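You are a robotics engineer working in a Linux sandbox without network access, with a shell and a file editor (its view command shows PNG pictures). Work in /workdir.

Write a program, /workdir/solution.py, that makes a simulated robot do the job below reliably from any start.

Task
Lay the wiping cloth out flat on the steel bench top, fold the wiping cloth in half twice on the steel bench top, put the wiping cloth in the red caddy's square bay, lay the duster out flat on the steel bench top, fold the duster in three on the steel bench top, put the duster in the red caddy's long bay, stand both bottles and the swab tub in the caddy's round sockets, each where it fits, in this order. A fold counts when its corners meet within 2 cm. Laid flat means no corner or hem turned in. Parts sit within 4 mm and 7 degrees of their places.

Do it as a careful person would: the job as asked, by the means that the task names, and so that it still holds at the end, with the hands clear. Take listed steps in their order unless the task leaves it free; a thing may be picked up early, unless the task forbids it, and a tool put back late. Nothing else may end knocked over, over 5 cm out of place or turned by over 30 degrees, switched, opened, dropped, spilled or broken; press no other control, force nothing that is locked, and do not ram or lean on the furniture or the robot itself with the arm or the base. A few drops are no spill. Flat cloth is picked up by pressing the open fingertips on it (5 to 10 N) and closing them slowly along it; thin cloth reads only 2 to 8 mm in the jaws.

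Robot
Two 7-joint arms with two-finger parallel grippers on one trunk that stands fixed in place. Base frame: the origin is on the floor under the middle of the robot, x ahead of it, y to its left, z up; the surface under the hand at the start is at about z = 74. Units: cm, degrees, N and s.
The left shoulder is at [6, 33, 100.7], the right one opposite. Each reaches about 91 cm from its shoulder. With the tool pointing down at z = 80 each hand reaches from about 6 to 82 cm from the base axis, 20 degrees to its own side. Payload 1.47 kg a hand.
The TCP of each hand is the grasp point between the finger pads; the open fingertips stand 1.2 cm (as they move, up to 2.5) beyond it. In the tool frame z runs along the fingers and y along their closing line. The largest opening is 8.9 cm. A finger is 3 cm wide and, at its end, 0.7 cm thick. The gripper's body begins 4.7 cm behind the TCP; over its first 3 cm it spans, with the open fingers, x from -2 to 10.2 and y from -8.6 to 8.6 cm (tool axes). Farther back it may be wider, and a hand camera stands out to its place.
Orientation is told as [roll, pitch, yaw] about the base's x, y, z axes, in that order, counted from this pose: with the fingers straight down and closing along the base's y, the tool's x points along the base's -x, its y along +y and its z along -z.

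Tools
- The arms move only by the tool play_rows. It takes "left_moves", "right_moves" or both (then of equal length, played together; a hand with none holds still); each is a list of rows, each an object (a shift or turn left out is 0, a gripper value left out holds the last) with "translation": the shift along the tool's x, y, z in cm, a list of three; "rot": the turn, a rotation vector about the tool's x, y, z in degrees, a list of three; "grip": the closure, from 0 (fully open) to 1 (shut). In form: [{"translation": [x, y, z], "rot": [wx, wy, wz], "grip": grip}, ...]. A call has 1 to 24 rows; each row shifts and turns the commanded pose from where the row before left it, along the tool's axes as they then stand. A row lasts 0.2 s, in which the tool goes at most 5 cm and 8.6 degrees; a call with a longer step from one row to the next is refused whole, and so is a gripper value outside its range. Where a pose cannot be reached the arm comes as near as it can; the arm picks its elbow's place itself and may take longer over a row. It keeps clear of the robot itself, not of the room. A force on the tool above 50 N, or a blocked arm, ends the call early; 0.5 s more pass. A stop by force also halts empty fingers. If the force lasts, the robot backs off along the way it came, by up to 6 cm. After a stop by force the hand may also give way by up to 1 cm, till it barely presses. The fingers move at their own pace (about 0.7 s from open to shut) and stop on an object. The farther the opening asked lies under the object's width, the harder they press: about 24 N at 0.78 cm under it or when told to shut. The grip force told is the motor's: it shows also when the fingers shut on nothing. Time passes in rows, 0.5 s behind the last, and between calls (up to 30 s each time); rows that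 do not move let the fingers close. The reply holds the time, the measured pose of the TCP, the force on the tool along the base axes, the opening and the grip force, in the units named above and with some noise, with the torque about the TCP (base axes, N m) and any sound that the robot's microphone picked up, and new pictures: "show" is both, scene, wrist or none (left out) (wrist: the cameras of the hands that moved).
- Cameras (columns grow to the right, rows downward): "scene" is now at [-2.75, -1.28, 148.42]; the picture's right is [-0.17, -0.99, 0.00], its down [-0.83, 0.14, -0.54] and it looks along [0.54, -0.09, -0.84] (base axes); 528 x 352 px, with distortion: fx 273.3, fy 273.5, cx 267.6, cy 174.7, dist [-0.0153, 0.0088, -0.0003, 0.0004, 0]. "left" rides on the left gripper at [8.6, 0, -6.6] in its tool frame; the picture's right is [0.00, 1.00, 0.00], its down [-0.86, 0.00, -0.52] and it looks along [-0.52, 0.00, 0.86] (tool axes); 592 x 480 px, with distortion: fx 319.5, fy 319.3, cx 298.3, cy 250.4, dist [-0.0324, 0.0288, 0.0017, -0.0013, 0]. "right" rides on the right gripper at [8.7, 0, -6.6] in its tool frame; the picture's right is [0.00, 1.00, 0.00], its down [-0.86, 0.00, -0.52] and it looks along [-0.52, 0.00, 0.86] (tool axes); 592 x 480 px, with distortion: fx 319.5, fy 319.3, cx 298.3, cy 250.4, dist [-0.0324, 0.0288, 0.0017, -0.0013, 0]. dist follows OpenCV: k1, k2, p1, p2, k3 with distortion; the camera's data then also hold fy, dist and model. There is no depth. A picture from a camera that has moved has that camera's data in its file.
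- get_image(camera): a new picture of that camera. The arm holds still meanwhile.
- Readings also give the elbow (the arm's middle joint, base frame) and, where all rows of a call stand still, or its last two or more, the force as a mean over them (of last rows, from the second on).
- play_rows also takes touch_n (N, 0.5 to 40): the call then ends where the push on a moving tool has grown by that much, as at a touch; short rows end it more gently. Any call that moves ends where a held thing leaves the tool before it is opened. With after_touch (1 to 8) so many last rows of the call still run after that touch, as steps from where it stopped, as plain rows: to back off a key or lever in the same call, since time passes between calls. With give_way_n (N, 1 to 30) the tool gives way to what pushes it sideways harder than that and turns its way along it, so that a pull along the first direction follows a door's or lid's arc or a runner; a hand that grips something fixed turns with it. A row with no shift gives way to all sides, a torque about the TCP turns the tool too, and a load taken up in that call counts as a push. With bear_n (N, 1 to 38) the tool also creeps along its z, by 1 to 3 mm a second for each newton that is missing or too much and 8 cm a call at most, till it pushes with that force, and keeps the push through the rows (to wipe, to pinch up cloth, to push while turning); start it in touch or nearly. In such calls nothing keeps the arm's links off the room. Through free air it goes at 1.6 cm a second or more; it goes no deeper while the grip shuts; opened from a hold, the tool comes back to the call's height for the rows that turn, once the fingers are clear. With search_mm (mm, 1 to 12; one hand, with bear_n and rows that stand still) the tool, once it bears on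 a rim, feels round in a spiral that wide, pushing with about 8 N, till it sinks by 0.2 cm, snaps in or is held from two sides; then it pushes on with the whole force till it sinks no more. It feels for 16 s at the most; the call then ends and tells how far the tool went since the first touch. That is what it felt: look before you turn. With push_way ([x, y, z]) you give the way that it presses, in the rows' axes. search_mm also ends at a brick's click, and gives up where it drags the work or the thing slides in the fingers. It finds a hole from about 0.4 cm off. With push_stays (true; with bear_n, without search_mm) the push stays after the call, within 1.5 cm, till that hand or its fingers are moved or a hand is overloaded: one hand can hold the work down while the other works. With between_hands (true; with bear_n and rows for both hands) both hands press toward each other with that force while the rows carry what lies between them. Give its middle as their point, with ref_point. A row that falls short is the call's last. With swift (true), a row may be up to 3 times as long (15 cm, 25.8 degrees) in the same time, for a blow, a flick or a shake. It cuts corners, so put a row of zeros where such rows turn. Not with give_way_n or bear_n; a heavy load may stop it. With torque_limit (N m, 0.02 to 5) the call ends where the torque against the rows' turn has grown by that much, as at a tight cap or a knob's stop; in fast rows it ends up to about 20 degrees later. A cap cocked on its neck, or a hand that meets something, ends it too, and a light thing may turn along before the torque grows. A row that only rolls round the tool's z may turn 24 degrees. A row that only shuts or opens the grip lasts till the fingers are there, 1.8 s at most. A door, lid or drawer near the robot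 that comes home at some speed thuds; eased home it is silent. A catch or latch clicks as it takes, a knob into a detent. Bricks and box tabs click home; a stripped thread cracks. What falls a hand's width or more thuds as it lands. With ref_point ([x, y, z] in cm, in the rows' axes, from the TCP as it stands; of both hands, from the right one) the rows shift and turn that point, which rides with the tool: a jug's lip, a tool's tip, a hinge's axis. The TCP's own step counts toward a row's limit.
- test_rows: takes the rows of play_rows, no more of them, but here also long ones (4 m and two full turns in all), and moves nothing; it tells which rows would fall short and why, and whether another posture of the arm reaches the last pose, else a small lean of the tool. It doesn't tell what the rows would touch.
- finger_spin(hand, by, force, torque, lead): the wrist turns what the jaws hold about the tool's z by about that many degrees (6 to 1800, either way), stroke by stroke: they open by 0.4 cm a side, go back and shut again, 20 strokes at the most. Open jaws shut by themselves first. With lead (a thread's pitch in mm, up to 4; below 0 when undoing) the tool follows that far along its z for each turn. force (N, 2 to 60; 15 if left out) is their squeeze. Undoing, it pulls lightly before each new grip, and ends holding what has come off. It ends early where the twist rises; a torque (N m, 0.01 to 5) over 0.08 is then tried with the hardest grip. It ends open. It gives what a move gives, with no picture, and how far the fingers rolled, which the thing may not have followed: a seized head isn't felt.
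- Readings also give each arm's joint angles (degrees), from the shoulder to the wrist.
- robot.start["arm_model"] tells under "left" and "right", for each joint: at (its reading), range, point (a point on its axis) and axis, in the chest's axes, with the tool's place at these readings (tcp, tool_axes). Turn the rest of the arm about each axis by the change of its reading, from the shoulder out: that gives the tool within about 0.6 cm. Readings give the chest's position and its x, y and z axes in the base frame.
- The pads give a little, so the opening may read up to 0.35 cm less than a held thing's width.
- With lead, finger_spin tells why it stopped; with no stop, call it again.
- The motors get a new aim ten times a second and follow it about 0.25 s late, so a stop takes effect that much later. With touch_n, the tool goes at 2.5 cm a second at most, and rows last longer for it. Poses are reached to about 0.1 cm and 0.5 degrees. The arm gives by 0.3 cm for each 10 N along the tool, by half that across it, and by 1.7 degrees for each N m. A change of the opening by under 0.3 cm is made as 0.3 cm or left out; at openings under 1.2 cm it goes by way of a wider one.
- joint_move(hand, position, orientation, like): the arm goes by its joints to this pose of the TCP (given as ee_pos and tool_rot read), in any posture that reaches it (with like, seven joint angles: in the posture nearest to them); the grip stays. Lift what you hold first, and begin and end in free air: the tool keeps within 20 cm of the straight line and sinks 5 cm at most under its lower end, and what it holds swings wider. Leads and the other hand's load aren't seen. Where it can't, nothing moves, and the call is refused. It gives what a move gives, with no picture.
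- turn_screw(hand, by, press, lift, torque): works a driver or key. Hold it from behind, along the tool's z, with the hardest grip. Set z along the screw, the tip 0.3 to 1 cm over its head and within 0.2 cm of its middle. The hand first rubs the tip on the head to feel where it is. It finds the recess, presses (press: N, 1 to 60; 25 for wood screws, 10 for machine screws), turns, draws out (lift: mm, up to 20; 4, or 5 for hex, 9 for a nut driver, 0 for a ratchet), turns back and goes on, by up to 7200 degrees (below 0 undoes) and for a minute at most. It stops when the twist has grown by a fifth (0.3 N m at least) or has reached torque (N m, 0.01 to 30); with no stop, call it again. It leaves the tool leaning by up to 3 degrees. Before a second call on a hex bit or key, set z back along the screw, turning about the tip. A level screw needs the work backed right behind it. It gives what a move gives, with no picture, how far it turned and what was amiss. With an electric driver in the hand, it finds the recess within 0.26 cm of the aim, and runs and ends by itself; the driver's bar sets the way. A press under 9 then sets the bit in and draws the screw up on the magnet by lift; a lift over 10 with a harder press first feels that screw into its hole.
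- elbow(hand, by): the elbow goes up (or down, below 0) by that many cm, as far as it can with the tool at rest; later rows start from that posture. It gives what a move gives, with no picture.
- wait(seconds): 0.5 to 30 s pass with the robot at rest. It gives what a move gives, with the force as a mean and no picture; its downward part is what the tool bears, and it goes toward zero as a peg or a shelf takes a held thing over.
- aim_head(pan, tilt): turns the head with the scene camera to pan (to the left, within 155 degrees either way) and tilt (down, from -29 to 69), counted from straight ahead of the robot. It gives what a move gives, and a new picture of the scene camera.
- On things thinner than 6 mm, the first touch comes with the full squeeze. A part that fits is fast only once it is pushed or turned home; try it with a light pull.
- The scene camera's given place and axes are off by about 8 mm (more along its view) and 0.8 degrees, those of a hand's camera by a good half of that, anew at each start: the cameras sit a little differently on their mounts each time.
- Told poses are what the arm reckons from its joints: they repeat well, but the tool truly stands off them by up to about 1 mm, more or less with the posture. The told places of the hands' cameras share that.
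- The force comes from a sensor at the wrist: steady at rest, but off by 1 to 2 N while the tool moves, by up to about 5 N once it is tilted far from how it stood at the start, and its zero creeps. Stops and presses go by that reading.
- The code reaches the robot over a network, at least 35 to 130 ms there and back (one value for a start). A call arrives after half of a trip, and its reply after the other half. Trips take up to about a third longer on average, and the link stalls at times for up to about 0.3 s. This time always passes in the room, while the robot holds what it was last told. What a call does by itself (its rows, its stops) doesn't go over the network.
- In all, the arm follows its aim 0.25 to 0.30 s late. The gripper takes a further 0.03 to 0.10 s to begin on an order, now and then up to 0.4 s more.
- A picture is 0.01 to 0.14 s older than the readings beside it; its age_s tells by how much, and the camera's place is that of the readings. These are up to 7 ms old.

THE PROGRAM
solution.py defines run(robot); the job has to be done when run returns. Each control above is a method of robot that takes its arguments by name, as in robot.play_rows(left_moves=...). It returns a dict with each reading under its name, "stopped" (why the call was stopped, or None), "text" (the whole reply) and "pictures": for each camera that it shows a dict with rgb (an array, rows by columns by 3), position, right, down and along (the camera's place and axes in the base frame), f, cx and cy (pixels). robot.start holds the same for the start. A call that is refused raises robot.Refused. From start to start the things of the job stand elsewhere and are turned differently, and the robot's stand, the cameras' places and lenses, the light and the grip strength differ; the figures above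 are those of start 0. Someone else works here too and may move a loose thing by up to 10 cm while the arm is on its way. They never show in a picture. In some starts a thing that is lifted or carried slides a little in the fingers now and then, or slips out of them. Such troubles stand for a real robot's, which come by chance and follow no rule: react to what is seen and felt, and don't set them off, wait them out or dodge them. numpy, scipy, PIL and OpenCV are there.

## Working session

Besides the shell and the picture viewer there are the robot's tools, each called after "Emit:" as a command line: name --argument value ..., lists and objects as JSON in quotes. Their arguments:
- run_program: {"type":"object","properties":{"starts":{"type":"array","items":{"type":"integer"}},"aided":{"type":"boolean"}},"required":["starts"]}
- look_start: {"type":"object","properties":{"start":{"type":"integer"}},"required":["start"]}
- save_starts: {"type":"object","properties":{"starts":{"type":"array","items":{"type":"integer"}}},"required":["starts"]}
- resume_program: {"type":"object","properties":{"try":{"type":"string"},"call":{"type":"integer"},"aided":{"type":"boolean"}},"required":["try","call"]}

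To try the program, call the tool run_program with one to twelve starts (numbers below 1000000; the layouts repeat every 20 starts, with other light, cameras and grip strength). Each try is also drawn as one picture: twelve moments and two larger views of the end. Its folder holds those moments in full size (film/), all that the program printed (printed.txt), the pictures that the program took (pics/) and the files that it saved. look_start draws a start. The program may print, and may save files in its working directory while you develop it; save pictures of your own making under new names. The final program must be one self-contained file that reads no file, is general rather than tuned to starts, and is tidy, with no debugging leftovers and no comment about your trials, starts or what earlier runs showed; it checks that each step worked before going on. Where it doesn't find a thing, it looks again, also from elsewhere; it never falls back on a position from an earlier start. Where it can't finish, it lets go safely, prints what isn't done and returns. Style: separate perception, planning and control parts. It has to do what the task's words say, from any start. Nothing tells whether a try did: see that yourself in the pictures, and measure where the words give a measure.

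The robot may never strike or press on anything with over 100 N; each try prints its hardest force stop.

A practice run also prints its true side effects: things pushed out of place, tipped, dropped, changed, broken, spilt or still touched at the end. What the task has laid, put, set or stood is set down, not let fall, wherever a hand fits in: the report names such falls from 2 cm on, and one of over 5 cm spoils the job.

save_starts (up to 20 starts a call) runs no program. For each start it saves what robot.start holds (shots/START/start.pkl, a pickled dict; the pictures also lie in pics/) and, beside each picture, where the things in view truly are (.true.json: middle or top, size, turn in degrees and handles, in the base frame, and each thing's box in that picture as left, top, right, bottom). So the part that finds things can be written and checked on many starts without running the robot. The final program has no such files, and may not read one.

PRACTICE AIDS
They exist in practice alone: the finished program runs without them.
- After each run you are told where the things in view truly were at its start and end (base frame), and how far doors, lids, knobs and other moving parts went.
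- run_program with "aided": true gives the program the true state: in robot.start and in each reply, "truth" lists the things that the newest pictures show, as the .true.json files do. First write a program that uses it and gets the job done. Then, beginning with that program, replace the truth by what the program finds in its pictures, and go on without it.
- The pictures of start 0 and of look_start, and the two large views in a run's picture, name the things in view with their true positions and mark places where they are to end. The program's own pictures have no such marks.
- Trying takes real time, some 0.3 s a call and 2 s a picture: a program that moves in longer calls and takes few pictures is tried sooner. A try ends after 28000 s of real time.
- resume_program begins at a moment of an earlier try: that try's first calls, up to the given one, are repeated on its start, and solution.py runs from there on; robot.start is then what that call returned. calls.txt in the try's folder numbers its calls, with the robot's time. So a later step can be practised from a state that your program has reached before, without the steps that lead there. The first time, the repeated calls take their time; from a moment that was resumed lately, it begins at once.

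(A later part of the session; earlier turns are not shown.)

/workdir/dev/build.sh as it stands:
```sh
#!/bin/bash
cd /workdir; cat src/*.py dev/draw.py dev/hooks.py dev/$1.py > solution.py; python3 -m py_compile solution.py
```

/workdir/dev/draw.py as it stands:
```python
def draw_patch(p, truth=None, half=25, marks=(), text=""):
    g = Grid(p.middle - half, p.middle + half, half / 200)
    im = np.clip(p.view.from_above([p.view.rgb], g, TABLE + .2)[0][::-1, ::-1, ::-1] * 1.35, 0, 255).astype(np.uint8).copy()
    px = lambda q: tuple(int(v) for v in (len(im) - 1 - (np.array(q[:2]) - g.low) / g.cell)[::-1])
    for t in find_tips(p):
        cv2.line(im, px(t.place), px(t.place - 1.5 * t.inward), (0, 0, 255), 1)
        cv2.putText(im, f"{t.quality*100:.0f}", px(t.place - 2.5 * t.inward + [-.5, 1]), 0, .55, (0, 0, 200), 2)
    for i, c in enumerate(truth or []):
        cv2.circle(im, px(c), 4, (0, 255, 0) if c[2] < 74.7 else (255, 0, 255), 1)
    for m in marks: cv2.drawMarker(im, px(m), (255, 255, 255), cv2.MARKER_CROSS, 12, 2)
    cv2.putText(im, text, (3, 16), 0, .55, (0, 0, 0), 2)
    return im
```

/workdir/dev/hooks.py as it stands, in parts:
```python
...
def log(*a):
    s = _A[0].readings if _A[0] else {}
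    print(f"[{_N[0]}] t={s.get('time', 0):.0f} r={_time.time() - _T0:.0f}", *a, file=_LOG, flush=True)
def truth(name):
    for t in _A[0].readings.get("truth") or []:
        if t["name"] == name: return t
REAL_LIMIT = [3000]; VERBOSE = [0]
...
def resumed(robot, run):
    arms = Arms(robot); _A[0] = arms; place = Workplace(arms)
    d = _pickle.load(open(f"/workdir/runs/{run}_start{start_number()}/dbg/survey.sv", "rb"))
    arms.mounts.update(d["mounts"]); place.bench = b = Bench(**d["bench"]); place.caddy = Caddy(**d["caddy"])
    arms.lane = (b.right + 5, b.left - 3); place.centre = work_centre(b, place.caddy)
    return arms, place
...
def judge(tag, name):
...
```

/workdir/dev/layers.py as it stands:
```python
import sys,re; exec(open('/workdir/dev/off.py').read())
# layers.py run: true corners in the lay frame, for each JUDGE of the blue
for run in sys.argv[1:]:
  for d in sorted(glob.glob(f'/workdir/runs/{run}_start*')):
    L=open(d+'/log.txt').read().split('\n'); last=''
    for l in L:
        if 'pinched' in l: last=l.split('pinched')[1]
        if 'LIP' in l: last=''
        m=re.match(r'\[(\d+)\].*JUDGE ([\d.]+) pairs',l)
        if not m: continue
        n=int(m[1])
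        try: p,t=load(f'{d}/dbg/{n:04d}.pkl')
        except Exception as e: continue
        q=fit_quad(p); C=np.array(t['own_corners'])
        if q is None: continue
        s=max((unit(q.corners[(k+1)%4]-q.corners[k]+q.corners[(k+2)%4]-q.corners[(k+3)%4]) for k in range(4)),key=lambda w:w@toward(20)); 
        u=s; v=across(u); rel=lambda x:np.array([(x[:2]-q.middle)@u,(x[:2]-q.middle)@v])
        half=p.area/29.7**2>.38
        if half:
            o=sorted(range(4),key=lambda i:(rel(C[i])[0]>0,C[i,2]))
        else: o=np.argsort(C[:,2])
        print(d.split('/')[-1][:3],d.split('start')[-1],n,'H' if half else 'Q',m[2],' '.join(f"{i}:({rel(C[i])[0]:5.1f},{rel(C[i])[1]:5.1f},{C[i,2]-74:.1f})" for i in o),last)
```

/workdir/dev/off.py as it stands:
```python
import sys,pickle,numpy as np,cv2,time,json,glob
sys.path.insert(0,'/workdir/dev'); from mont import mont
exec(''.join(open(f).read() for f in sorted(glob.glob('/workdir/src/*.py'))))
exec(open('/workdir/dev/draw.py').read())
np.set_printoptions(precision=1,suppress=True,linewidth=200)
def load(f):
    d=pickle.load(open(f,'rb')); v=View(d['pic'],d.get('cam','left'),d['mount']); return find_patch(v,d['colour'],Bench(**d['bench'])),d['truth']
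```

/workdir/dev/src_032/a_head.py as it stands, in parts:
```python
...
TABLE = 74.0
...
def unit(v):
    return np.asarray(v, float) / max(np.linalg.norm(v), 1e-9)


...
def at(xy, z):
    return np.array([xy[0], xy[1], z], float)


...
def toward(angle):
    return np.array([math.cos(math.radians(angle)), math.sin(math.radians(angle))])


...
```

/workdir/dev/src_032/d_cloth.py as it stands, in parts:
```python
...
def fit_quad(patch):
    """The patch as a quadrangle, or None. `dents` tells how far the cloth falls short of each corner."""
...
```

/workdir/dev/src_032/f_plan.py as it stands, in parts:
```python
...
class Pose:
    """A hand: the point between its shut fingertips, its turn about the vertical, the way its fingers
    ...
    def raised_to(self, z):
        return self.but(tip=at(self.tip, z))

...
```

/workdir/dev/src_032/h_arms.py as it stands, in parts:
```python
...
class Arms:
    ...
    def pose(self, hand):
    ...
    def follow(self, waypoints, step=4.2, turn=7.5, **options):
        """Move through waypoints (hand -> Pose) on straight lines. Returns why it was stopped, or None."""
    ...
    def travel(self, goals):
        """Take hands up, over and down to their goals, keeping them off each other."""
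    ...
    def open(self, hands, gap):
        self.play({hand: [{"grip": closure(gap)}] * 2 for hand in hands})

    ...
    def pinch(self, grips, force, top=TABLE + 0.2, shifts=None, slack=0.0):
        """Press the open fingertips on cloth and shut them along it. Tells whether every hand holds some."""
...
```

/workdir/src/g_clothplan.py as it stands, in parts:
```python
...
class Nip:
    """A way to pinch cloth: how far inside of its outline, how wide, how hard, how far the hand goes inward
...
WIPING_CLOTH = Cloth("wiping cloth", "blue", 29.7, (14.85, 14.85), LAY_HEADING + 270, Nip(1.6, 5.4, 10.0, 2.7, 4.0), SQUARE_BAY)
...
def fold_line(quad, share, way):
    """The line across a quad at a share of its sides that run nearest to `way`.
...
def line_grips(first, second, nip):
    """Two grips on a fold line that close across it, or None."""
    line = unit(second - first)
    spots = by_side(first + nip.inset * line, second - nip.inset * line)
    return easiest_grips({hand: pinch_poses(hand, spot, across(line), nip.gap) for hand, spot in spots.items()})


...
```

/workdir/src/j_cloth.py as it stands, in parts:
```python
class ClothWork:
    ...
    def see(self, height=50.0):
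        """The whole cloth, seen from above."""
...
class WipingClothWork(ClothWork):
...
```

```bash
cd /workdir && python3 dev/layers.py 033 | cut -c5-150
```

```text
40 102 H 0.62 1:(-14.6,  6.9,0.1) 0:(-15.3,  7.5,0.2) 3:( 14.4,  7.4,0.3) 2:( 14.8,  6.7,0.5)  (8.0,) [0.24, 0.24]
40 126 Q 1.54 0:(  6.0,  7.8,0.1) 1:(  7.5,  6.6,0.1) 3:(  5.9,  7.7,0.3) 2:(  7.6,  6.7,0.9)  (both) [0.55, 0.4]
40 154 Q 1.17 0:(  4.7,  3.0,0.1) 1:(  7.2,  6.3,0.1) 3:(  6.1,  7.9,0.1) 2:(  7.5,  6.9,0.7)  (10.0,) [0.33]
40 185 Q 3.30 0:(  5.4,  8.1,0.5) 1:(  8.0,  6.9,0.5) 3:(  7.4,  6.8,0.7) 2:(  8.8,  5.2,1.3)  (10.0,) [0.35]
41 93 H 0.66 1:(-14.5,  6.8,0.1) 0:(-15.3,  7.6,0.3) 3:( 14.2,  7.6,0.6) 2:( 14.8,  6.7,0.9)  (8.0,) [0.25, 0.25]
41 132 Q 2.00 0:(  5.6,  8.3,0.1) 1:(  7.2,  6.9,0.3) 2:(  7.6,  7.0,0.8) 3:(  7.5,  6.9,1.0)  (18.0,) [0.64, 0.59]
41 161 Q 3.67 0:(  2.9,  8.3,0.1) 1:(  6.2,  8.1,0.3) 2:(  8.5,  5.7,0.7) 3:(  7.5,  6.5,0.7)  (10.0,) [0.39]
41 193 H 10.94 3:(  6.9,-11.0,0.5) 1:(  9.6, 11.4,0.7) 0:( 10.0, 11.4,1.2) 2:(  7.1, -6.5,1.2)  (9.0,) [0.2]
43 110 H 0.54 1:(-14.4,  6.6,0.1) 0:(-15.1,  7.6,0.4) 3:( 14.2,  7.4,0.3) 2:( 15.1,  6.8,0.6)  (8.0,) [0.24, 0.24]
43 150 Q 1.02 0:(  6.6,  7.3,0.1) 1:(  7.6,  6.3,0.1) 3:(  6.5,  7.7,0.5) 2:(  7.6,  7.1,0.8)  (18.0,) [0.44, 0.41]
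43 178 Q 1.25 0:(  7.4,  6.3,0.1) 1:(  7.7,  6.6,0.3) 3:(  6.5,  7.8,0.6) 2:(  7.8,  7.2,0.9)  (10.0,) [0.31]
43 197 Q 1.25 0:(  7.3,  6.4,0.1) 1:(  7.7,  6.7,0.3) 3:(  6.4,  7.8,0.6) 2:(  7.8,  7.3,0.8) 
43 206 Q 1.33 0:(  7.2,  6.5,0.1) 1:(  7.7,  6.7,0.3) 3:(  6.4,  7.8,0.6) 2:(  7.8,  7.4,0.8)  (9.0,) [0.0]
44 92 H 0.62 1:(-14.1,  6.8,0.1) 0:(-14.9,  7.7,0.3) 3:( 14.2,  7.3,0.8) 2:( 15.1,  5.7,1.5)  (8.0,) [0.23, 0.23]
44 116 Q 0.60 0:(  6.4,  7.7,0.1) 1:(  6.9,  6.7,0.3) 3:(  6.0,  8.1,0.5) 2:(  7.8,  7.3,0.8)  (both) [0.37, 0.37]
44 145 Q 1.42 0:(  5.0,  7.4,0.1) 2:(  6.9,  5.7,0.1) 3:(  6.8,  5.9,0.2) 1:(  5.7,  6.2,0.3)  (10.0,) [0.48]
44 169 Q 1.64 0:(  4.5,  7.9,0.1) 3:(  7.7,  5.9,0.1) 1:(  5.2,  6.7,0.4) 2:(  6.8,  6.2,0.4)  (9.0,) [0.0]
44 186 Q 2.61 3:(  5.5, -6.1,0.5) 2:(  6.7, -5.5,1.0) 1:(  7.9, -2.5,1.9) 0:(  8.4,  0.6,3.5)  (10.0,) [0.44]
45 135 H 0.65 1:(-14.5,  7.1,0.1) 0:(-15.0,  7.6,0.5) 3:( 14.4,  7.3,0.1) 2:( 15.1,  6.8,0.2)  (8.0,) [0.25, 0.25]
45 173 Q 1.92 2:(  7.7,  7.2,0.1) 1:(  4.4,  7.3,0.3) 3:(  6.5,  7.2,0.3) 0:(  3.5,  8.7,0.7)  (18.0,) [0.39, 0.48]
45 198 Q 2.59 2:(  8.1,  6.8,0.1) 1:(  4.7,  7.2,0.3) 3:(  6.9,  6.9,0.4) 0:(  3.8,  8.6,0.8)  (9.0,) [0.0]
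45 227 Q 2.16 2:(  8.1,  6.6,0.1) 3:(  6.9,  6.9,0.4) 0:(  4.5,  8.1,0.5) 1:(  5.0,  7.9,0.9)  (10.0,) [0.67]
45 243 Q 2.71 2:(  8.8,  4.7,0.5) 3:(  8.0,  4.2,0.7) 1:(  5.5,  7.5,1.0) 0:(  4.5,  8.2,1.9)  (10.0,) [0.39]
46 118 H 1.09 1:(-14.7,  7.3,0.1) 0:(-15.5,  7.7,0.4) 3:( 14.1,  7.4,0.1) 2:( 14.9,  6.6,0.4)  (8.0,) [0.24, 0.24]
46 142 Q 4.73 0:(  5.4,  8.3,0.1) 1:(  9.1,  4.7,0.1) 3:(  4.6,  7.9,0.3) 2:(  9.0,  5.0,0.6)  (both) [1.04, 0.36]
46 282 H 1.12 1:(-14.8,  6.6,0.6) 2:(-15.3,  7.5,0.9) 0:( 14.9,  6.8,0.3) 3:( 13.8,  7.1,1.8)  (8.0,) [0.24, 0.24]
46 307 Q 1.01 1:(  7.1,  6.9,0.1) 2:(  3.6,  7.5,0.1) 0:(  7.6,  7.2,1.2) 3:(  5.4,  7.7,2.4)  (both) [0.6, 0.4]
46 334 Q 1.46 1:(  7.5,  6.7,0.1) 2:(  4.1,  6.9,0.1) 0:(  7.7,  7.0,1.3) 3:(  5.0,  6.3,1.8)  (10.0,) [0.32]
46 353 Q 1.50 1:(  7.6,  6.8,0.1) 2:(  4.1,  6.9,0.1) 0:(  7.7,  7.1,1.1) 3:(  5.1,  6.2,1.7) 
46 362 Q 1.53 1:(  7.5,  7.1,0.1) 2:(  3.9,  7.2,0.1) 0:(  7.5,  7.4,1.1) 3:(  5.0,  6.5,1.7)  (9.0,) [0.0]
47 92 H 0.66 1:(-14.9,  6.6,0.1) 0:(-15.4,  7.4,0.3) 2:( 14.6,  7.0,0.1) 3:( 14.1,  7.7,0.1)  (8.0,) [0.25, 0.25]
47 131 Q 2.62 0:(  6.3,  8.5,0.1) 1:(  6.6,  7.6,0.2) 2:(  7.1,  6.9,0.3) 3:(  7.0,  6.8,0.5)  (18.0,) [0.36, 0.44]
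47 289 H 1.43 2:(-15.5,  5.0,0.1) 3:(-14.1,  7.0,1.6) 0:( 14.6,  7.0,0.1) 1:( 13.3,  2.8,1.0)  (8.0,) [0.25, 0.25]
47 311 Q 1.96 0:(  7.2,  7.4,0.1) 3:(  2.8,  6.9,0.1) 1:(  7.0,  5.1,0.3) 2:(  6.6,  7.5,0.5)  (14.0,) [0.47, 0.36]
47 342 Q 3.81 0:(  7.4,  6.0,0.1) 3:(  1.1,  7.8,0.1) 1:(  5.4,  5.5,0.8) 2:(  6.0,  7.3,1.0)  (10.0,) [0.36]
48 104 H 0.67 1:(-14.4,  7.3,0.1) 0:(-14.9,  7.8,0.3) 3:( 14.4,  7.4,1.4) 2:( 15.2,  5.8,1.6)  (8.0,) [0.26, 0.26]
48 128 Q 1.98 0:(  6.0,  8.3,0.1) 1:(  6.8,  7.1,0.1) 2:(  8.5,  6.4,0.4) 3:(  7.1,  6.8,1.1)  (both) [0.48, 0.38]
48 155 Q 4.78 0:(  2.0,  9.2,0.1) 1:(  2.7,  8.2,0.2) 2:(  8.2,  6.6,0.5) 3:(  7.0,  7.1,0.8)  (9.0,) [0.19]
49 106 H 1.09 1:(-14.3,  7.0,0.1) 0:(-15.2,  7.5,0.3) 3:( 13.7,  7.0,0.1) 2:( 14.9,  4.8,1.3)  (8.0,) [0.25, 0.25]
49 163 Q 0.97 0:(  1.8,  7.0,0.1) 1:(  7.3,  5.7,0.6) 3:(  5.7,  7.4,0.6) 2:(  7.3,  5.6,2.0)  (22.0,) [1.16, 0.44]
49 191 Q 1.67 1:(  6.6,  4.0,0.1) 3:(  6.1,  7.4,0.1) 0:( -0.7,  1.8,0.2) 2:(  7.9,  5.0,0.6)  (10.0,) [0.32]
49 223 Q 4.24 0:(  0.5,  0.8,0.5) 2:(  9.5,  4.0,0.5) 3:(  7.2,  6.6,0.7) 1:(  6.7,  7.5,1.1)  (10.0,) [0.4]
50 113 H 0.68 1:(-14.5,  7.1,0.1) 0:(-15.3,  7.7,0.3) 3:( 14.3,  7.6,0.1) 2:( 14.9,  6.7,0.5)  (8.0,) [0.24, 0.24]
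50 137 Q 3.87 0:(  6.1,  8.8,0.1) 1:(  3.7,  1.9,0.1) 2:(  7.5,  3.8,0.1) 3:(  5.2,  8.7,0.4)  (both) [1.0, 0.48]
50 270 H 1.82 1:(-14.1,  7.9,0.7) 0:(-15.1,  6.9,0.8) 3:( 13.9,  5.6,0.1) 2:( 15.0,  4.9,2.2)  (8.0,) [0.24, 0.24]
50 293 Q 4.51 0:(  8.7,  4.8,0.1) 1:(  1.1,  7.1,0.1) 3:(  9.0,  5.0,0.1) 2:(  6.1,  7.7,1.6)  (both) [1.08, 0.36]
51 105 H 0.87 1:(-14.3,  6.8,0.1) 0:(-15.1,  7.5,0.2) 3:( 14.0,  7.4,0.5) 2:( 14.9,  6.9,0.9)  (8.0,) [0.24, 0.24]
51 163 Q 1.98 0:(  6.0,  7.9,0.2) 1:(  7.0,  7.3,0.3) 2:(  7.9,  7.4,0.7) 3:(  6.6,  7.4,0.8)  (22.0,) [0.41, 0.41]
51 191 Q 2.06 0:(  2.9,  3.7,0.1) 1:(  3.5,  3.0,0.1) 3:(  4.5,  6.9,0.3) 2:(  7.6,  6.0,0.8)  (9.0,) [0.2]
```

```bash
cd /workdir && cat runs/033_start40/log.txt | cut -c1-150 | sed -n 18,30p; cat > dev/n7.py <<'EOF'
REAL_LIMIT[0] = 400
def snap(arms, cam, name):
    cv2.imwrite(f"dbg/{name}.png", arms.look(cam).rgb[..., ::-1].astype(np.uint8))
def main(robot):
    arms, place = resumed(robot, "033")
    w = WipingClothWork(arms, place, WIPING_CLOTH); w.whereabouts = place.centre
    patch = w.see(44.0); quad = fit_quad(patch)
    first, second, way, length = fold_line(quad, 0.5, toward(200)); nip = Nip(2.0, 4.5, 12.0)
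    grips = line_grips(first, second, nip); v = unit(grips["left"].xy - grips["right"].xy)
    look = Pose(at(grips["left"].xy + 8 * v, TABLE + 6), grips["left"].yaw, -35 * v, 8.9)
    arms.travel({"left": look, "right": grips["right"].raised_to(TABLE + 9)})
    snap(arms, "left", "a0")
    arms.pinch({"right": grips["right"]}, nip.force, TABLE + 0.5); snap(arms, "left", "a1"); judge("", "wiping cloth")
    for k, z in enumerate((3.5, 5.5, 7.5, 10)):
        arms.follow([{"right": arms.pose("right").raised_to(TABLE + z)}], step=0.7); snap(arms, "left", f"a{k + 2}"); log(truth("wiping cloth"))
EOF
bash dev/build.sh n7
```

```text
[102] t=200 r=291 JUDGE 0.62 pairs [ 1.   0.9 29.7 29.4 30.2 28.9] z [0.2 0.1 0.5 0.3]
[110] t=220 r=342 pinched (14.0,) [0.4]
[115] t=233 r=385 pinched (14.0,) [0.55]
[115] t=233 r=385 pinched (both) [0.55, 0.4]
[126] t=253 r=432 SEE blue area 0.27 open 0.27 top 77.0 sides [16.  14.9 15.1 16.1] dents [1.2 0.5 0.2 0.7] wav 0.3 skew 0.3 
[126] t=253 r=432 JUDGE 1.54 pairs [1.9 2.  0.2 0.8 2.  2. ] z [0.1 0.1 0.9 0.3]
[138] t=274 r=462 PROBE [(0.0, 6.7), (0.19, 4.8), (0.41, 5.4), (0.42, 5.2)] corner [47.1 12.1] inward -115.33300411800155
[138] t=274 r=462 LIP edge 5.4 bench
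[146] t=288 r=496 pinched (10.0,) [0.33]
[154] t=304 r=533 SEE blue area 0.26 open 0.25 top 77.1 sides [15.8 15.2 14.4 15.5] dents [0.9 0.3 0.7 0.3] wav 0.2 skew 0.5 
[154] t=304 r=533 JUDGE 1.17 pairs [4.2 1.9 5.1 0.9 4.8 1.9] z [0.1 0.1 0.7 0.1]
[166] t=325 r=568 PROBE [(0.04, 4.5), (0.2, 5.6), (0.33, 4.0), (0.5, 4.3)] corner [48.3 12.6] inward -115.90023363342209
[166] t=325 r=568 LIP apex 5.6 bay
```

Emit:
resume_program --try "033_start40" --call 102 --aided true

```text
start 40: the program ran to its end; ended at 225 s after 18 calls; force stops 0; side effects: wc wiper is still touched; picture: runs/034_start40/film.png
truly, at the start (base frame, cm): wiping cloth middle [32.4, 20.4, 75.8], its own corners [[28.6, 28.5, 74.2], [30.3, 18.9, 74.1], [39.1, 6.9, 74.1], [39.1, 27.9, 74.1]], 34% lying open; steel bench top top [56.0, -10.0, 74.0], turned -90.0 degrees; red caddy's square bay top [34.4, -37.9, 74.4], turned -90.0 degrees; duster middle [56.7, 19.1, 75.8], its own corners [[55.7, 29.6, 74.5], [56.5, 20.4, 74.1], [58.2, 7.1, 74.1], [54.9, 22.5, 77.9]], 24% lying open; red caddy's long bay top [40.5, -54.0, 74.4], turned -90.0 degrees; degreaser bottle middle [67.1, -54.5, 79.8], turned -174.0 degrees; swab tub middle [69.4, -25.1, 77.8], turned 173.0 degrees; primer bottle middle [79.9, -36.2, 79.0], turned -106.0 degrees; caddy middle [40.5, -44.5, 75.5], turned -90.0 degrees
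truly, at the end (base frame, cm): wiping cloth middle [45.3, 0.1, 77.5], its own corners [[34.2, 1.7, 74.3], [34.8, 1.8, 74.1], [52.8, 8.2, 74.4], [52.2, 8.6, 74.3]], 30% lying open; steel bench top top [56.0, -10.0, 74.0], turned -90.0 degrees; red caddy's square bay top [34.4, -37.9, 74.4], turned -90.0 degrees; duster middle [57.8, 39.7, 75.0], its own corners [[55.0, 53.3, 75.0], [55.5, 43.6, 74.1], [63.7, 24.4, 75.0], [54.3, 40.4, 77.9]], 40% lying open; red caddy's long bay top [40.5, -54.0, 74.4], turned -90.0 degrees; degreaser bottle middle [67.1, -54.5, 79.8], turned -174.0 degrees; swab tub middle [69.4, -25.1, 77.8], turned 173.0 degrees; primer bottle middle [79.9, -36.2, 79.0], turned -106.0 degrees; caddy middle [40.5, -44.5, 75.5], turned -90.0 degrees
```

```bash
cd /workdir; cat runs/034_start40/log.txt | tail -30; ls runs/034_start40/dbg; wc -l src/*.py; python3 - <<'E'
from PIL import Image
ims=[Image.open(f'runs/034_start40/dbg/a{i}.png') for i in range(6)]
w,h=ims[0].size
m=Image.new('RGB',(w*3,h*2))
for i,im in enumerate(ims): m.paste(im,((i%3)*w,(i//3)*h))
m.save('pics/m.png');print(m.size)
E
```

```text
[2] t=201 r=3 SEE blue area 0.52 open 0.52 top 75.5 sides [30.  15.2 29.9 15.4] dents [0.6 0.1 0.  0.3] wav 0.1 skew 0.2 
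[9] t=219 r=45 pinched (12.0,) [0.64]
[10] t=219 r=46 JUDGE  pairs [ 0.7  0.6 29.2 28.9 29.5 28.5] z [0.3 0.1 0.5 0.4]
[12] t=220 r=55 {'name': 'wiping cloth', 'centre': [44.8, 1.2, 74.8], 'corners': [[59.2, -2.6, 74.7], [55.7, 11.6, 74.4], [29.2, 2.2, 74.3], [35.8, -10.8, 75.1]], 'top_z': 78.7, 'own_corners': [[29.2, 2.2, 74.3], [29.8, 2.3, 74.1], [56.3, 11.3, 74.5], [55.7, 11.6, 74.4]], 'lies_open': 0.47}
[14] t=222 r=64 {'name': 'wiping cloth', 'centre': [44.9, 0.8, 75.4], 'corners': [[58.4, -3.4, 74.7], [55.1, 10.8, 74.4], [30.2, 2.0, 74.3], [36.8, -11.0, 75.1]], 'top_z': 80.7, 'own_corners': [[30.2, 2.0, 74.3], [30.8, 2.0, 74.1], [55.7, 10.5, 74.5], [55.1, 10.8, 74.4]], 'lies_open': 0.43}
[16] t=223 r=75 {'name': 'wiping cloth', 'centre': [45.1, 0.4, 76.2], 'corners': [[57.1, -4.6, 74.7], [54.2, 9.7, 74.4], [31.9, 1.6, 74.3], [38.5, -11.2, 75.2]], 'top_z': 82.7, 'own_corners': [[31.9, 1.6, 74.3], [32.4, 1.7, 74.1], [54.8, 9.4, 74.5], [54.2, 9.7, 74.4]], 'lies_open': 0.38}
[18] t=225 r=84 {'name': 'wiping cloth', 'centre': [45.3, 0.1, 77.6], 'corners': [[55.5, -5.6, 74.8], [52.2, 8.6, 74.3], [34.2, 1.7, 74.3], [39.9, -10.9, 75.9]], 'top_z': 85.2, 'own_corners': [[34.2, 1.7, 74.3], [34.8, 1.8, 74.1], [52.8, 8.2, 74.4], [52.2, 8.6, 74.3]], 'lies_open': 0.3}
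[18] t=225 r=84 END
0002.pkl
0002.png
a0.png
a1.png
a2.png
a3.png
a4.png
a5.png
    64 src/a_head.py
   122 src/b_view.py
   153 src/c_caddy.py
   183 src/d_cloth.py
   166 src/e_round.py
   146 src/f_plan.py
   273 src/g_clothplan.py
   117 src/g_roundplan.py
   266 src/h_arms.py
   105 src/i_place.py
   342 src/j_cloth.py
   141 src/k_round.py
    36 src/l_job.py
  2114 total
(1776, 960)
```

View /workdir/pics/m.png

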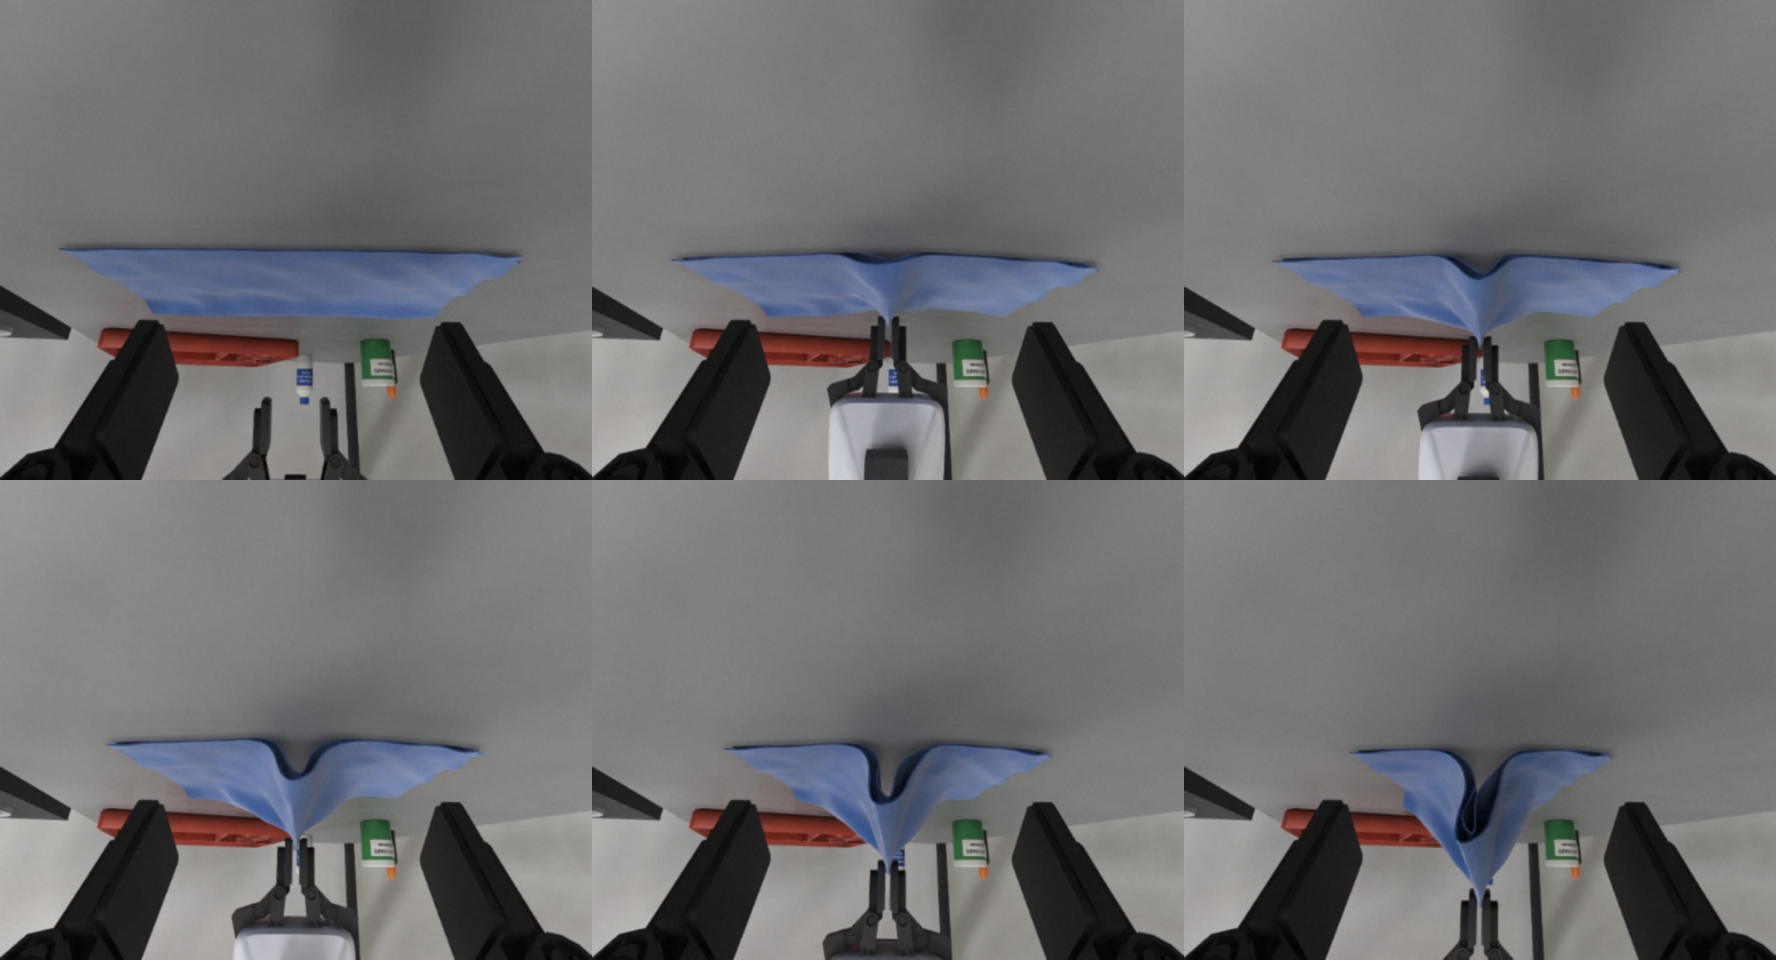

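```bash
cd /workdir; cat src/a_head.py src/h_arms.py
```

```text
"""Flatten, fold and stow two cloths, then stand two bottles and a tub in the caddy.

Perception turns pictures into outlines and places, planning picks grips and paths,
control moves the arms, and the job strings them together. Units: cm, degrees, N, s.
"""
import contextlib
import functools
import itertools
import math
import re
from dataclasses import dataclass, field, replace

import cv2
import numpy as np
from scipy.ndimage import map_coordinates
from scipy.optimize import least_squares, minimize
from scipy.spatial.transform import Rotation

HANDS = ("left", "right")
TABLE = 74.0
RIM = TABLE + 3.0
CADDY_FLOOR = TABLE + 0.4
CADDY_FOOT = TABLE + 0.75


class Trouble(Exception):
    """A step did not work."""


class Setback(Trouble):
    """A step went wrong in a way that doing it again makes good; the hands are empty."""


class OutOfTime(Exception):
    """The job has to be given up."""


def unit(v):
    return np.asarray(v, float) / max(np.linalg.norm(v), 1e-9)


def apart(a, b):
    return float(np.linalg.norm(np.asarray(a, float) - b))


def at(xy, z):
    return np.array([xy[0], xy[1], z], float)


def heading(v):
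    return math.degrees(math.atan2(v[1], v[0]))


def toward(angle):
    return np.array([math.cos(math.radians(angle)), math.sin(math.radians(angle))])


def across(v):
    return np.array([-v[1], v[0]], float)


def wrap(angle, about=0.0, period=360.0):
    return (angle - about + period / 2) % period - period / 2 + about



# ================================================================ control

TIME_ALLOWED = 3000.0
SMALL_TURN = 30.0


class Arms:
    """Moves the two hands and takes pictures."""

    def __init__(self, robot):
        self.robot = robot
        self.readings = dict(robot.start)
        self.mounts = {}
        self.lane = (-41.0, 48.0)
        self.deadline = self.readings["time"] + TIME_ALLOWED

    def call(self, tool, **arguments):
        if self.readings["time"] > self.deadline:
            raise OutOfTime("the job takes too long")
        try:
            reply = getattr(self.robot, tool)(**arguments)
        except self.robot.Refused as refusal:
            raise Trouble(f"{tool} was refused: {refusal}") from refusal
        self.readings.update(reply)
        return reply

    def look(self, camera):
        picture = self.call("get_image", camera=camera)["pictures"][camera]
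        return View(picture, camera, self.mounts.get(camera, np.zeros(6)))

    def opening(self, hand):
        return self.readings[hand + "_grip_width"]

    def force(self, hand):
        return np.array(self.readings[hand + "_wrist_force"], float)

    def pose(self, hand):
        tcp = np.array(self.readings[hand + "_ee_pos"], float)
        turn = Rotation.from_euler("xyz", self.readings[hand + "_tool_rot"], degrees=True)
        along = turn.apply([0, 0, -1])
        lean = unit(along[:2]) * math.degrees(math.acos(min(1.0, -along[2])))
        level = Rotation.from_rotvec([-lean[1], lean[0], 0], degrees=True) * turn
        roll = self.readings[hand + "_joint angles"][6] * (1 if hand == "left" else -1)
        return Pose(tcp + FINGERTIP * along, wrap(heading(level.apply([1, 0, 0])), middle_yaw(hand, tcp) + roll), lean)

    def poses(self, hands=HANDS):
        return {hand: self.pose(hand) for hand in hands}

    def play(self, rows, **options):
        return self.call("play_rows", **{hand + "_moves": moves for hand, moves in rows.items()}, **options)

    def rows(self, hand, path):
        rows, last = [], self.pose(hand)
        for pose in path:
            rows.append({"translation": (last.axes.T @ (pose.tcp - last.tcp)).tolist(),
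                         "rot": Rotation.from_matrix(last.axes.T @ pose.axes).as_rotvec(degrees=True).tolist()})
            if pose.gap is not None:
                rows[-1]["grip"] = closure(pose.gap)
            last = pose
        return rows

    def follow(self, waypoints, step=4.2, turn=7.5, **options):
        """Move through waypoints (hand -> Pose) on straight lines. Returns why it was stopped, or None."""
        last, path = self.poses(waypoints[0]), []
        for goal in waypoints:
            goal = {hand: within_reach(hand, pose) for hand, pose in goal.items()}
            count = max(math.ceil(max(apart(goal[hand].tcp, last[hand].tcp) / step, 1,
                                      math.hypot(goal[hand].yaw - last[hand].yaw,
                                                 apart(goal[hand].lean, last[hand].lean)) / turn)) for hand in goal)
            path += [{hand: last[hand].blend(goal[hand], (k + 1) / count) for hand in goal} for k in range(count)]
            last = goal
        for first in range(0, len(path), 24):
            part = path[first:first + 24]
            stopped = self.play({hand: self.rows(hand, [row[hand] for row in part]) for hand in last},
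                                **options)["stopped"]
            if stopped:
                return stopped
            if any(apart(self.pose(hand).tip, pose.tip) > 1.5 for hand, pose in part[-1].items()):
                return "a hand fell short"
        return None

    def move(self, *waypoints, **options):
        stopped = self.follow(waypoints, **options)
        if stopped:
            raise Trouble(stopped)

    def elbow_out(self, hand):
        """How far the elbow stands sideways off the line from the shoulder to the hand."""
        shoulder = SHOULDERS[hand][:2]
        return abs(across(unit(self.pose(hand).xy - shoulder)) @ (self.readings[hand + "_elbow"][:2] - shoulder))

    def spin(self, yaws):
        """Turn hands on the spot by their joints, which also sets their elbows upright."""
        for hand, yaw in yaws.items():
            pose = self.pose(hand)
            if abs(yaw - pose.yaw) > SMALL_TURN or self.elbow_out(hand) > 9:
                pose = pose.but(yaw=yaw)
                turn = Rotation.from_matrix(pose.axes @ np.diag([-1.0, 1.0, -1.0])).as_euler("xyz", degrees=True)
                self.call("joint_move", hand=hand, position=pose.tcp.tolist(), orientation=turn.tolist(),
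                          like=upright_posture(hand, pose))

    def travel(self, goals):
        """Take hands up, over and down to their goals, keeping them off each other."""
        goals = {hand: within_reach(hand, pose) for hand, pose in goals.items()}
        if any(self.pose(hand).tip[2] < TRAVEL_HEIGHT - 1 for hand in goals):
            self.move({hand: pose.raised_to(max(pose.tip[2], TRAVEL_HEIGHT)) for hand, pose in self.poses(goals).items()})
        over = {hand: pose.raised_to(max(pose.tip[2], TRAVEL_HEIGHT)) for hand, pose in goals.items()}
        yaws = {hand: pose.yaw for hand, pose in goals.items()}
        turned = {hand: self.pose(hand).but(yaw=yaw) for hand, yaw in yaws.items()}
        unturned = {hand: pose.but(yaw=self.pose(hand).yaw) for hand, pose in over.items()}
        if not self._may_spin(turned) or not self._free([turned, over]):
            there = self._free([unturned, over]) and all(wrist_strain(*item) < 165 for item in unturned.items())
            self.move(unturned if there else {hand: aside(hand, pose) for hand, pose in self.poses().items()})
        self.spin(yaws)
        self.move(over, goals)

    def _may_spin(self, turned):
        now = self.poses()
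        spinning = [hand for hand, pose in turned.items() if abs(pose.yaw - now[hand].yaw) > SMALL_TURN]
        return not spinning or (apart(now["left"].xy, now["right"].xy) > 25 and all(
            self.lane[0] < now[hand].xy[1] < self.lane[1] and wrist_strain(hand, turned[hand]) < 165 for hand in spinning))

    def _free(self, waypoints):
        last = self.poses()
        for goal in waypoints:
            goal = {**last, **goal}
            for share in np.linspace(0.1, 1, 10):
                if hands_room({hand: last[hand].blend(goal[hand], share) for hand in HANDS}) < 0.5:
                    return False
            last = goal
        return True

    def open(self, hands, gap):
        self.play({hand: [{"grip": closure(gap)}] * 2 for hand in hands})

    def rise(self, hands, by=8.0):
        self.follow([{hand: pose.moved(up=by) for hand, pose in self.poses(hands).items()}], step=2.5)

    def _onto_cloth(self, poses, top):
        self.follow([{hand: pose.raised_to(top + 0.4 - fingers_short(pose.gap or 0) + 0.025 * apart(pose.lean, 0))
                      for hand, pose in poses.items()}], step=3)

    def _bear(self, force, *phases):
        """Press on cloth. In each phase the fingers go through some openings while the hands shift evenly.

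        The robot stops when cloth leaves the opening fingers; the remaining rows are then played on."""
        rows = {hand: [{}] * 3 for hand in phases[0]}
        for phase in phases:
            for hand, (gaps, shift) in phase.items():
                step = (self.pose(hand).axes.T @ at(np.divide(shift, len(gaps)), 0)).tolist()
                rows[hand] += [{"grip": closure(gap), "translation": step} for gap in gaps]
        for _ in range(3):
            stopped = self.play({hand: moves + [{}] * 2 for hand, moves in rows.items()}, bear_n=force)["stopped"]
            row = re.search(r"row (\d+).*left the tool", stopped or "")
            if not row:
                break
            rows = {hand: moves[int(row[1]) - 1:] for hand, moves in rows.items()}

    def pinch(self, grips, force, top=TABLE + 0.2, shifts=None, slack=0.0):
        """Press the open fingertips on cloth and shut them along it. Tells whether every hand holds some."""
        self._onto_cloth(grips, top)
        self._bear(force, {hand: (np.linspace(pose.gap, 0, 7)[1:], (shifts or {}).get(hand, (0, 0)))
                           for hand, pose in grips.items()})
        for _ in range(3):
            before = {hand: self.opening(hand) for hand in grips}
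            if max(before.values()) < 0.35:
                break
            self.play({hand: [{"grip": 1.0}] * 3 for hand in grips}, bear_n=3.0)
            if all(before[hand] - self.opening(hand) < 0.05 for hand in grips):
                break
        poses = self.poses(grips)
        middle = np.mean([pose.xy for pose in poses.values()], axis=0)
        self.follow([{hand: pose.moved(slack * unit(middle - pose.xy), up=1.5) for hand, pose in poses.items()}], step=0.8)
        return self.hold_cloth(grips)

    def hold_cloth(self, hands):
        return all(self.opening(hand) > 0.09 for hand in hands)

    def smooth(self, poses, outward, gaps, force, pull=0.0, top=TABLE + 0.1):
        """Hold cloth down with one finger and stroke it outward with the other by opening the hand to its gap.

        Two hands first draw the cloth between them straight by `pull` each."""
        self._onto_cloth({hand: pose.but(lean=pose.lean + 1.2 * outward[hand]) for hand, pose in poses.items()}, top)
        middle = np.mean([pose.xy for pose in poses.values()], axis=0)
        begin = {hand: pose.gap or 0.0 for hand, pose in poses.items()}
        draw = {hand: ([begin[hand]] * 3, pull * unit(pose.xy - middle)) for hand, pose in poses.items()}
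        stroke = {hand: (np.linspace(begin[hand], gaps[hand], 9)[1:], outward[hand] * (gaps[hand] - begin[hand]) / 2)
                  for hand in poses}
        self._bear(force, *([draw, stroke] if pull else [stroke]))
        self.rise(poses, 6.0)

    def unpinch(self, hands, gap, force=5.0, top=TABLE):
        """Let go by opening the fingers while they press on the cloth, which draws out the pinched ridge."""
        self._onto_cloth(self.poses(hands), top)
        self._bear(force, dict.fromkeys(hands, (np.linspace(0, gap, 7)[1:], (0, 0))))
        self.rise(hands)

    def unpinch_tips(self, outward):
        """Let go of pinched tips. The inner fingers draw the cloth back from them, so that they can't tip over
        and tuck under, and then take out the slack."""
        self._onto_cloth(self.poses(outward), TABLE + 0.1)
        self._bear(5.0, *({hand: (gaps, shift * way) for hand, way in outward.items()}
                          for gaps, shift in ((np.linspace(0, 4.0, 7)[1:], -2.0), ([4.0] * 3, -2.0), ([4.0] * 6, 6.3))))
        self.rise(outward)

    def sweep_free(self, hands, shift):
        """Let go of a pinched ridge and brush it over."""
        self.open(hands, 3.0)
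        self.follow([{hand: pose.moved(shift, up=-0.2) for hand, pose in self.poses(hands).items()}], step=1.0)
        self.rise(hands)

    def let_go(self, hands, gap):
        """Let go by opening the fingers where they are."""
        self.open(hands, gap)
        self.rise(hands)

    def feel_down(self, hand, z, force=3.0):
        """Lower a hand until it touches something, to z at the lowest. Returns the height of its tip."""
        self.follow([{hand: self.pose(hand).raised_to(z)}], step=0.3, touch_n=force)
        return self.pose(hand).tip[2]

    def slide(self, hand, grip, shift, force=4.0, top=TABLE + 0.5):
        """Press on a cloth and push it along."""
        self._onto_cloth({hand: grip}, top)
        self._bear(force, {hand: ([grip.gap] * min(19, math.ceil(apart(shift, 0) / 1.5) + 1), shift)})
        self.rise([hand])

    def empty_hands(self):
        """Lower whatever the hands hold until it rests, and let go of it."""
        holding = [hand for hand in HANDS if self.opening(hand) > 0.09 and self.readings[hand + "_finger_force"] > 8]
        if len(holding) == 2:
            self.follow([{hand: pose.raised_to(TABLE + 4) for hand, pose in self.poses().items()}], step=0.5, touch_n=4.0)
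        for hand in holding:
            self.feel_down(hand, TABLE + 1.0, 4.0)
            self.open([hand], min(self.opening(hand) + 3.0, WIDEST))
        self.follow([{hand: pose.raised_to(max(pose.tip[2], TRAVEL_HEIGHT)) for hand, pose in self.poses().items()}], step=2.5)

    def tauten(self, longest):
        """Draw the hands apart until the cloth between them is straight, or else to `longest`. Returns their distance."""
        line = unit(self.pose("left").xy - self.pose("right").xy)

        def span():
            return apart(self.pose("left").xy, self.pose("right").xy)

        def tension():
            return float((self.force("right") - self.force("left"))[:2] @ line) / 2

        def widen(by, **options):
            self.follow([{hand: self.pose(hand).moved(line * way * by / 2) for hand, way in zip(HANDS, (1, -1))}],
                        **options)

        slack = tension()
        for _ in range(6):
            if span() > longest - 0.3 or not self.hold_cloth(HANDS):
                break
            widen(min(9.0, longest - span()), step=0.2, touch_n=2.2)
            if tension() - slack > 0.6:
                widen(-0.2)
                break
        return span()


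def closure(gap):
    return float(np.clip(1 - gap / WIDEST, 0, 1))
```

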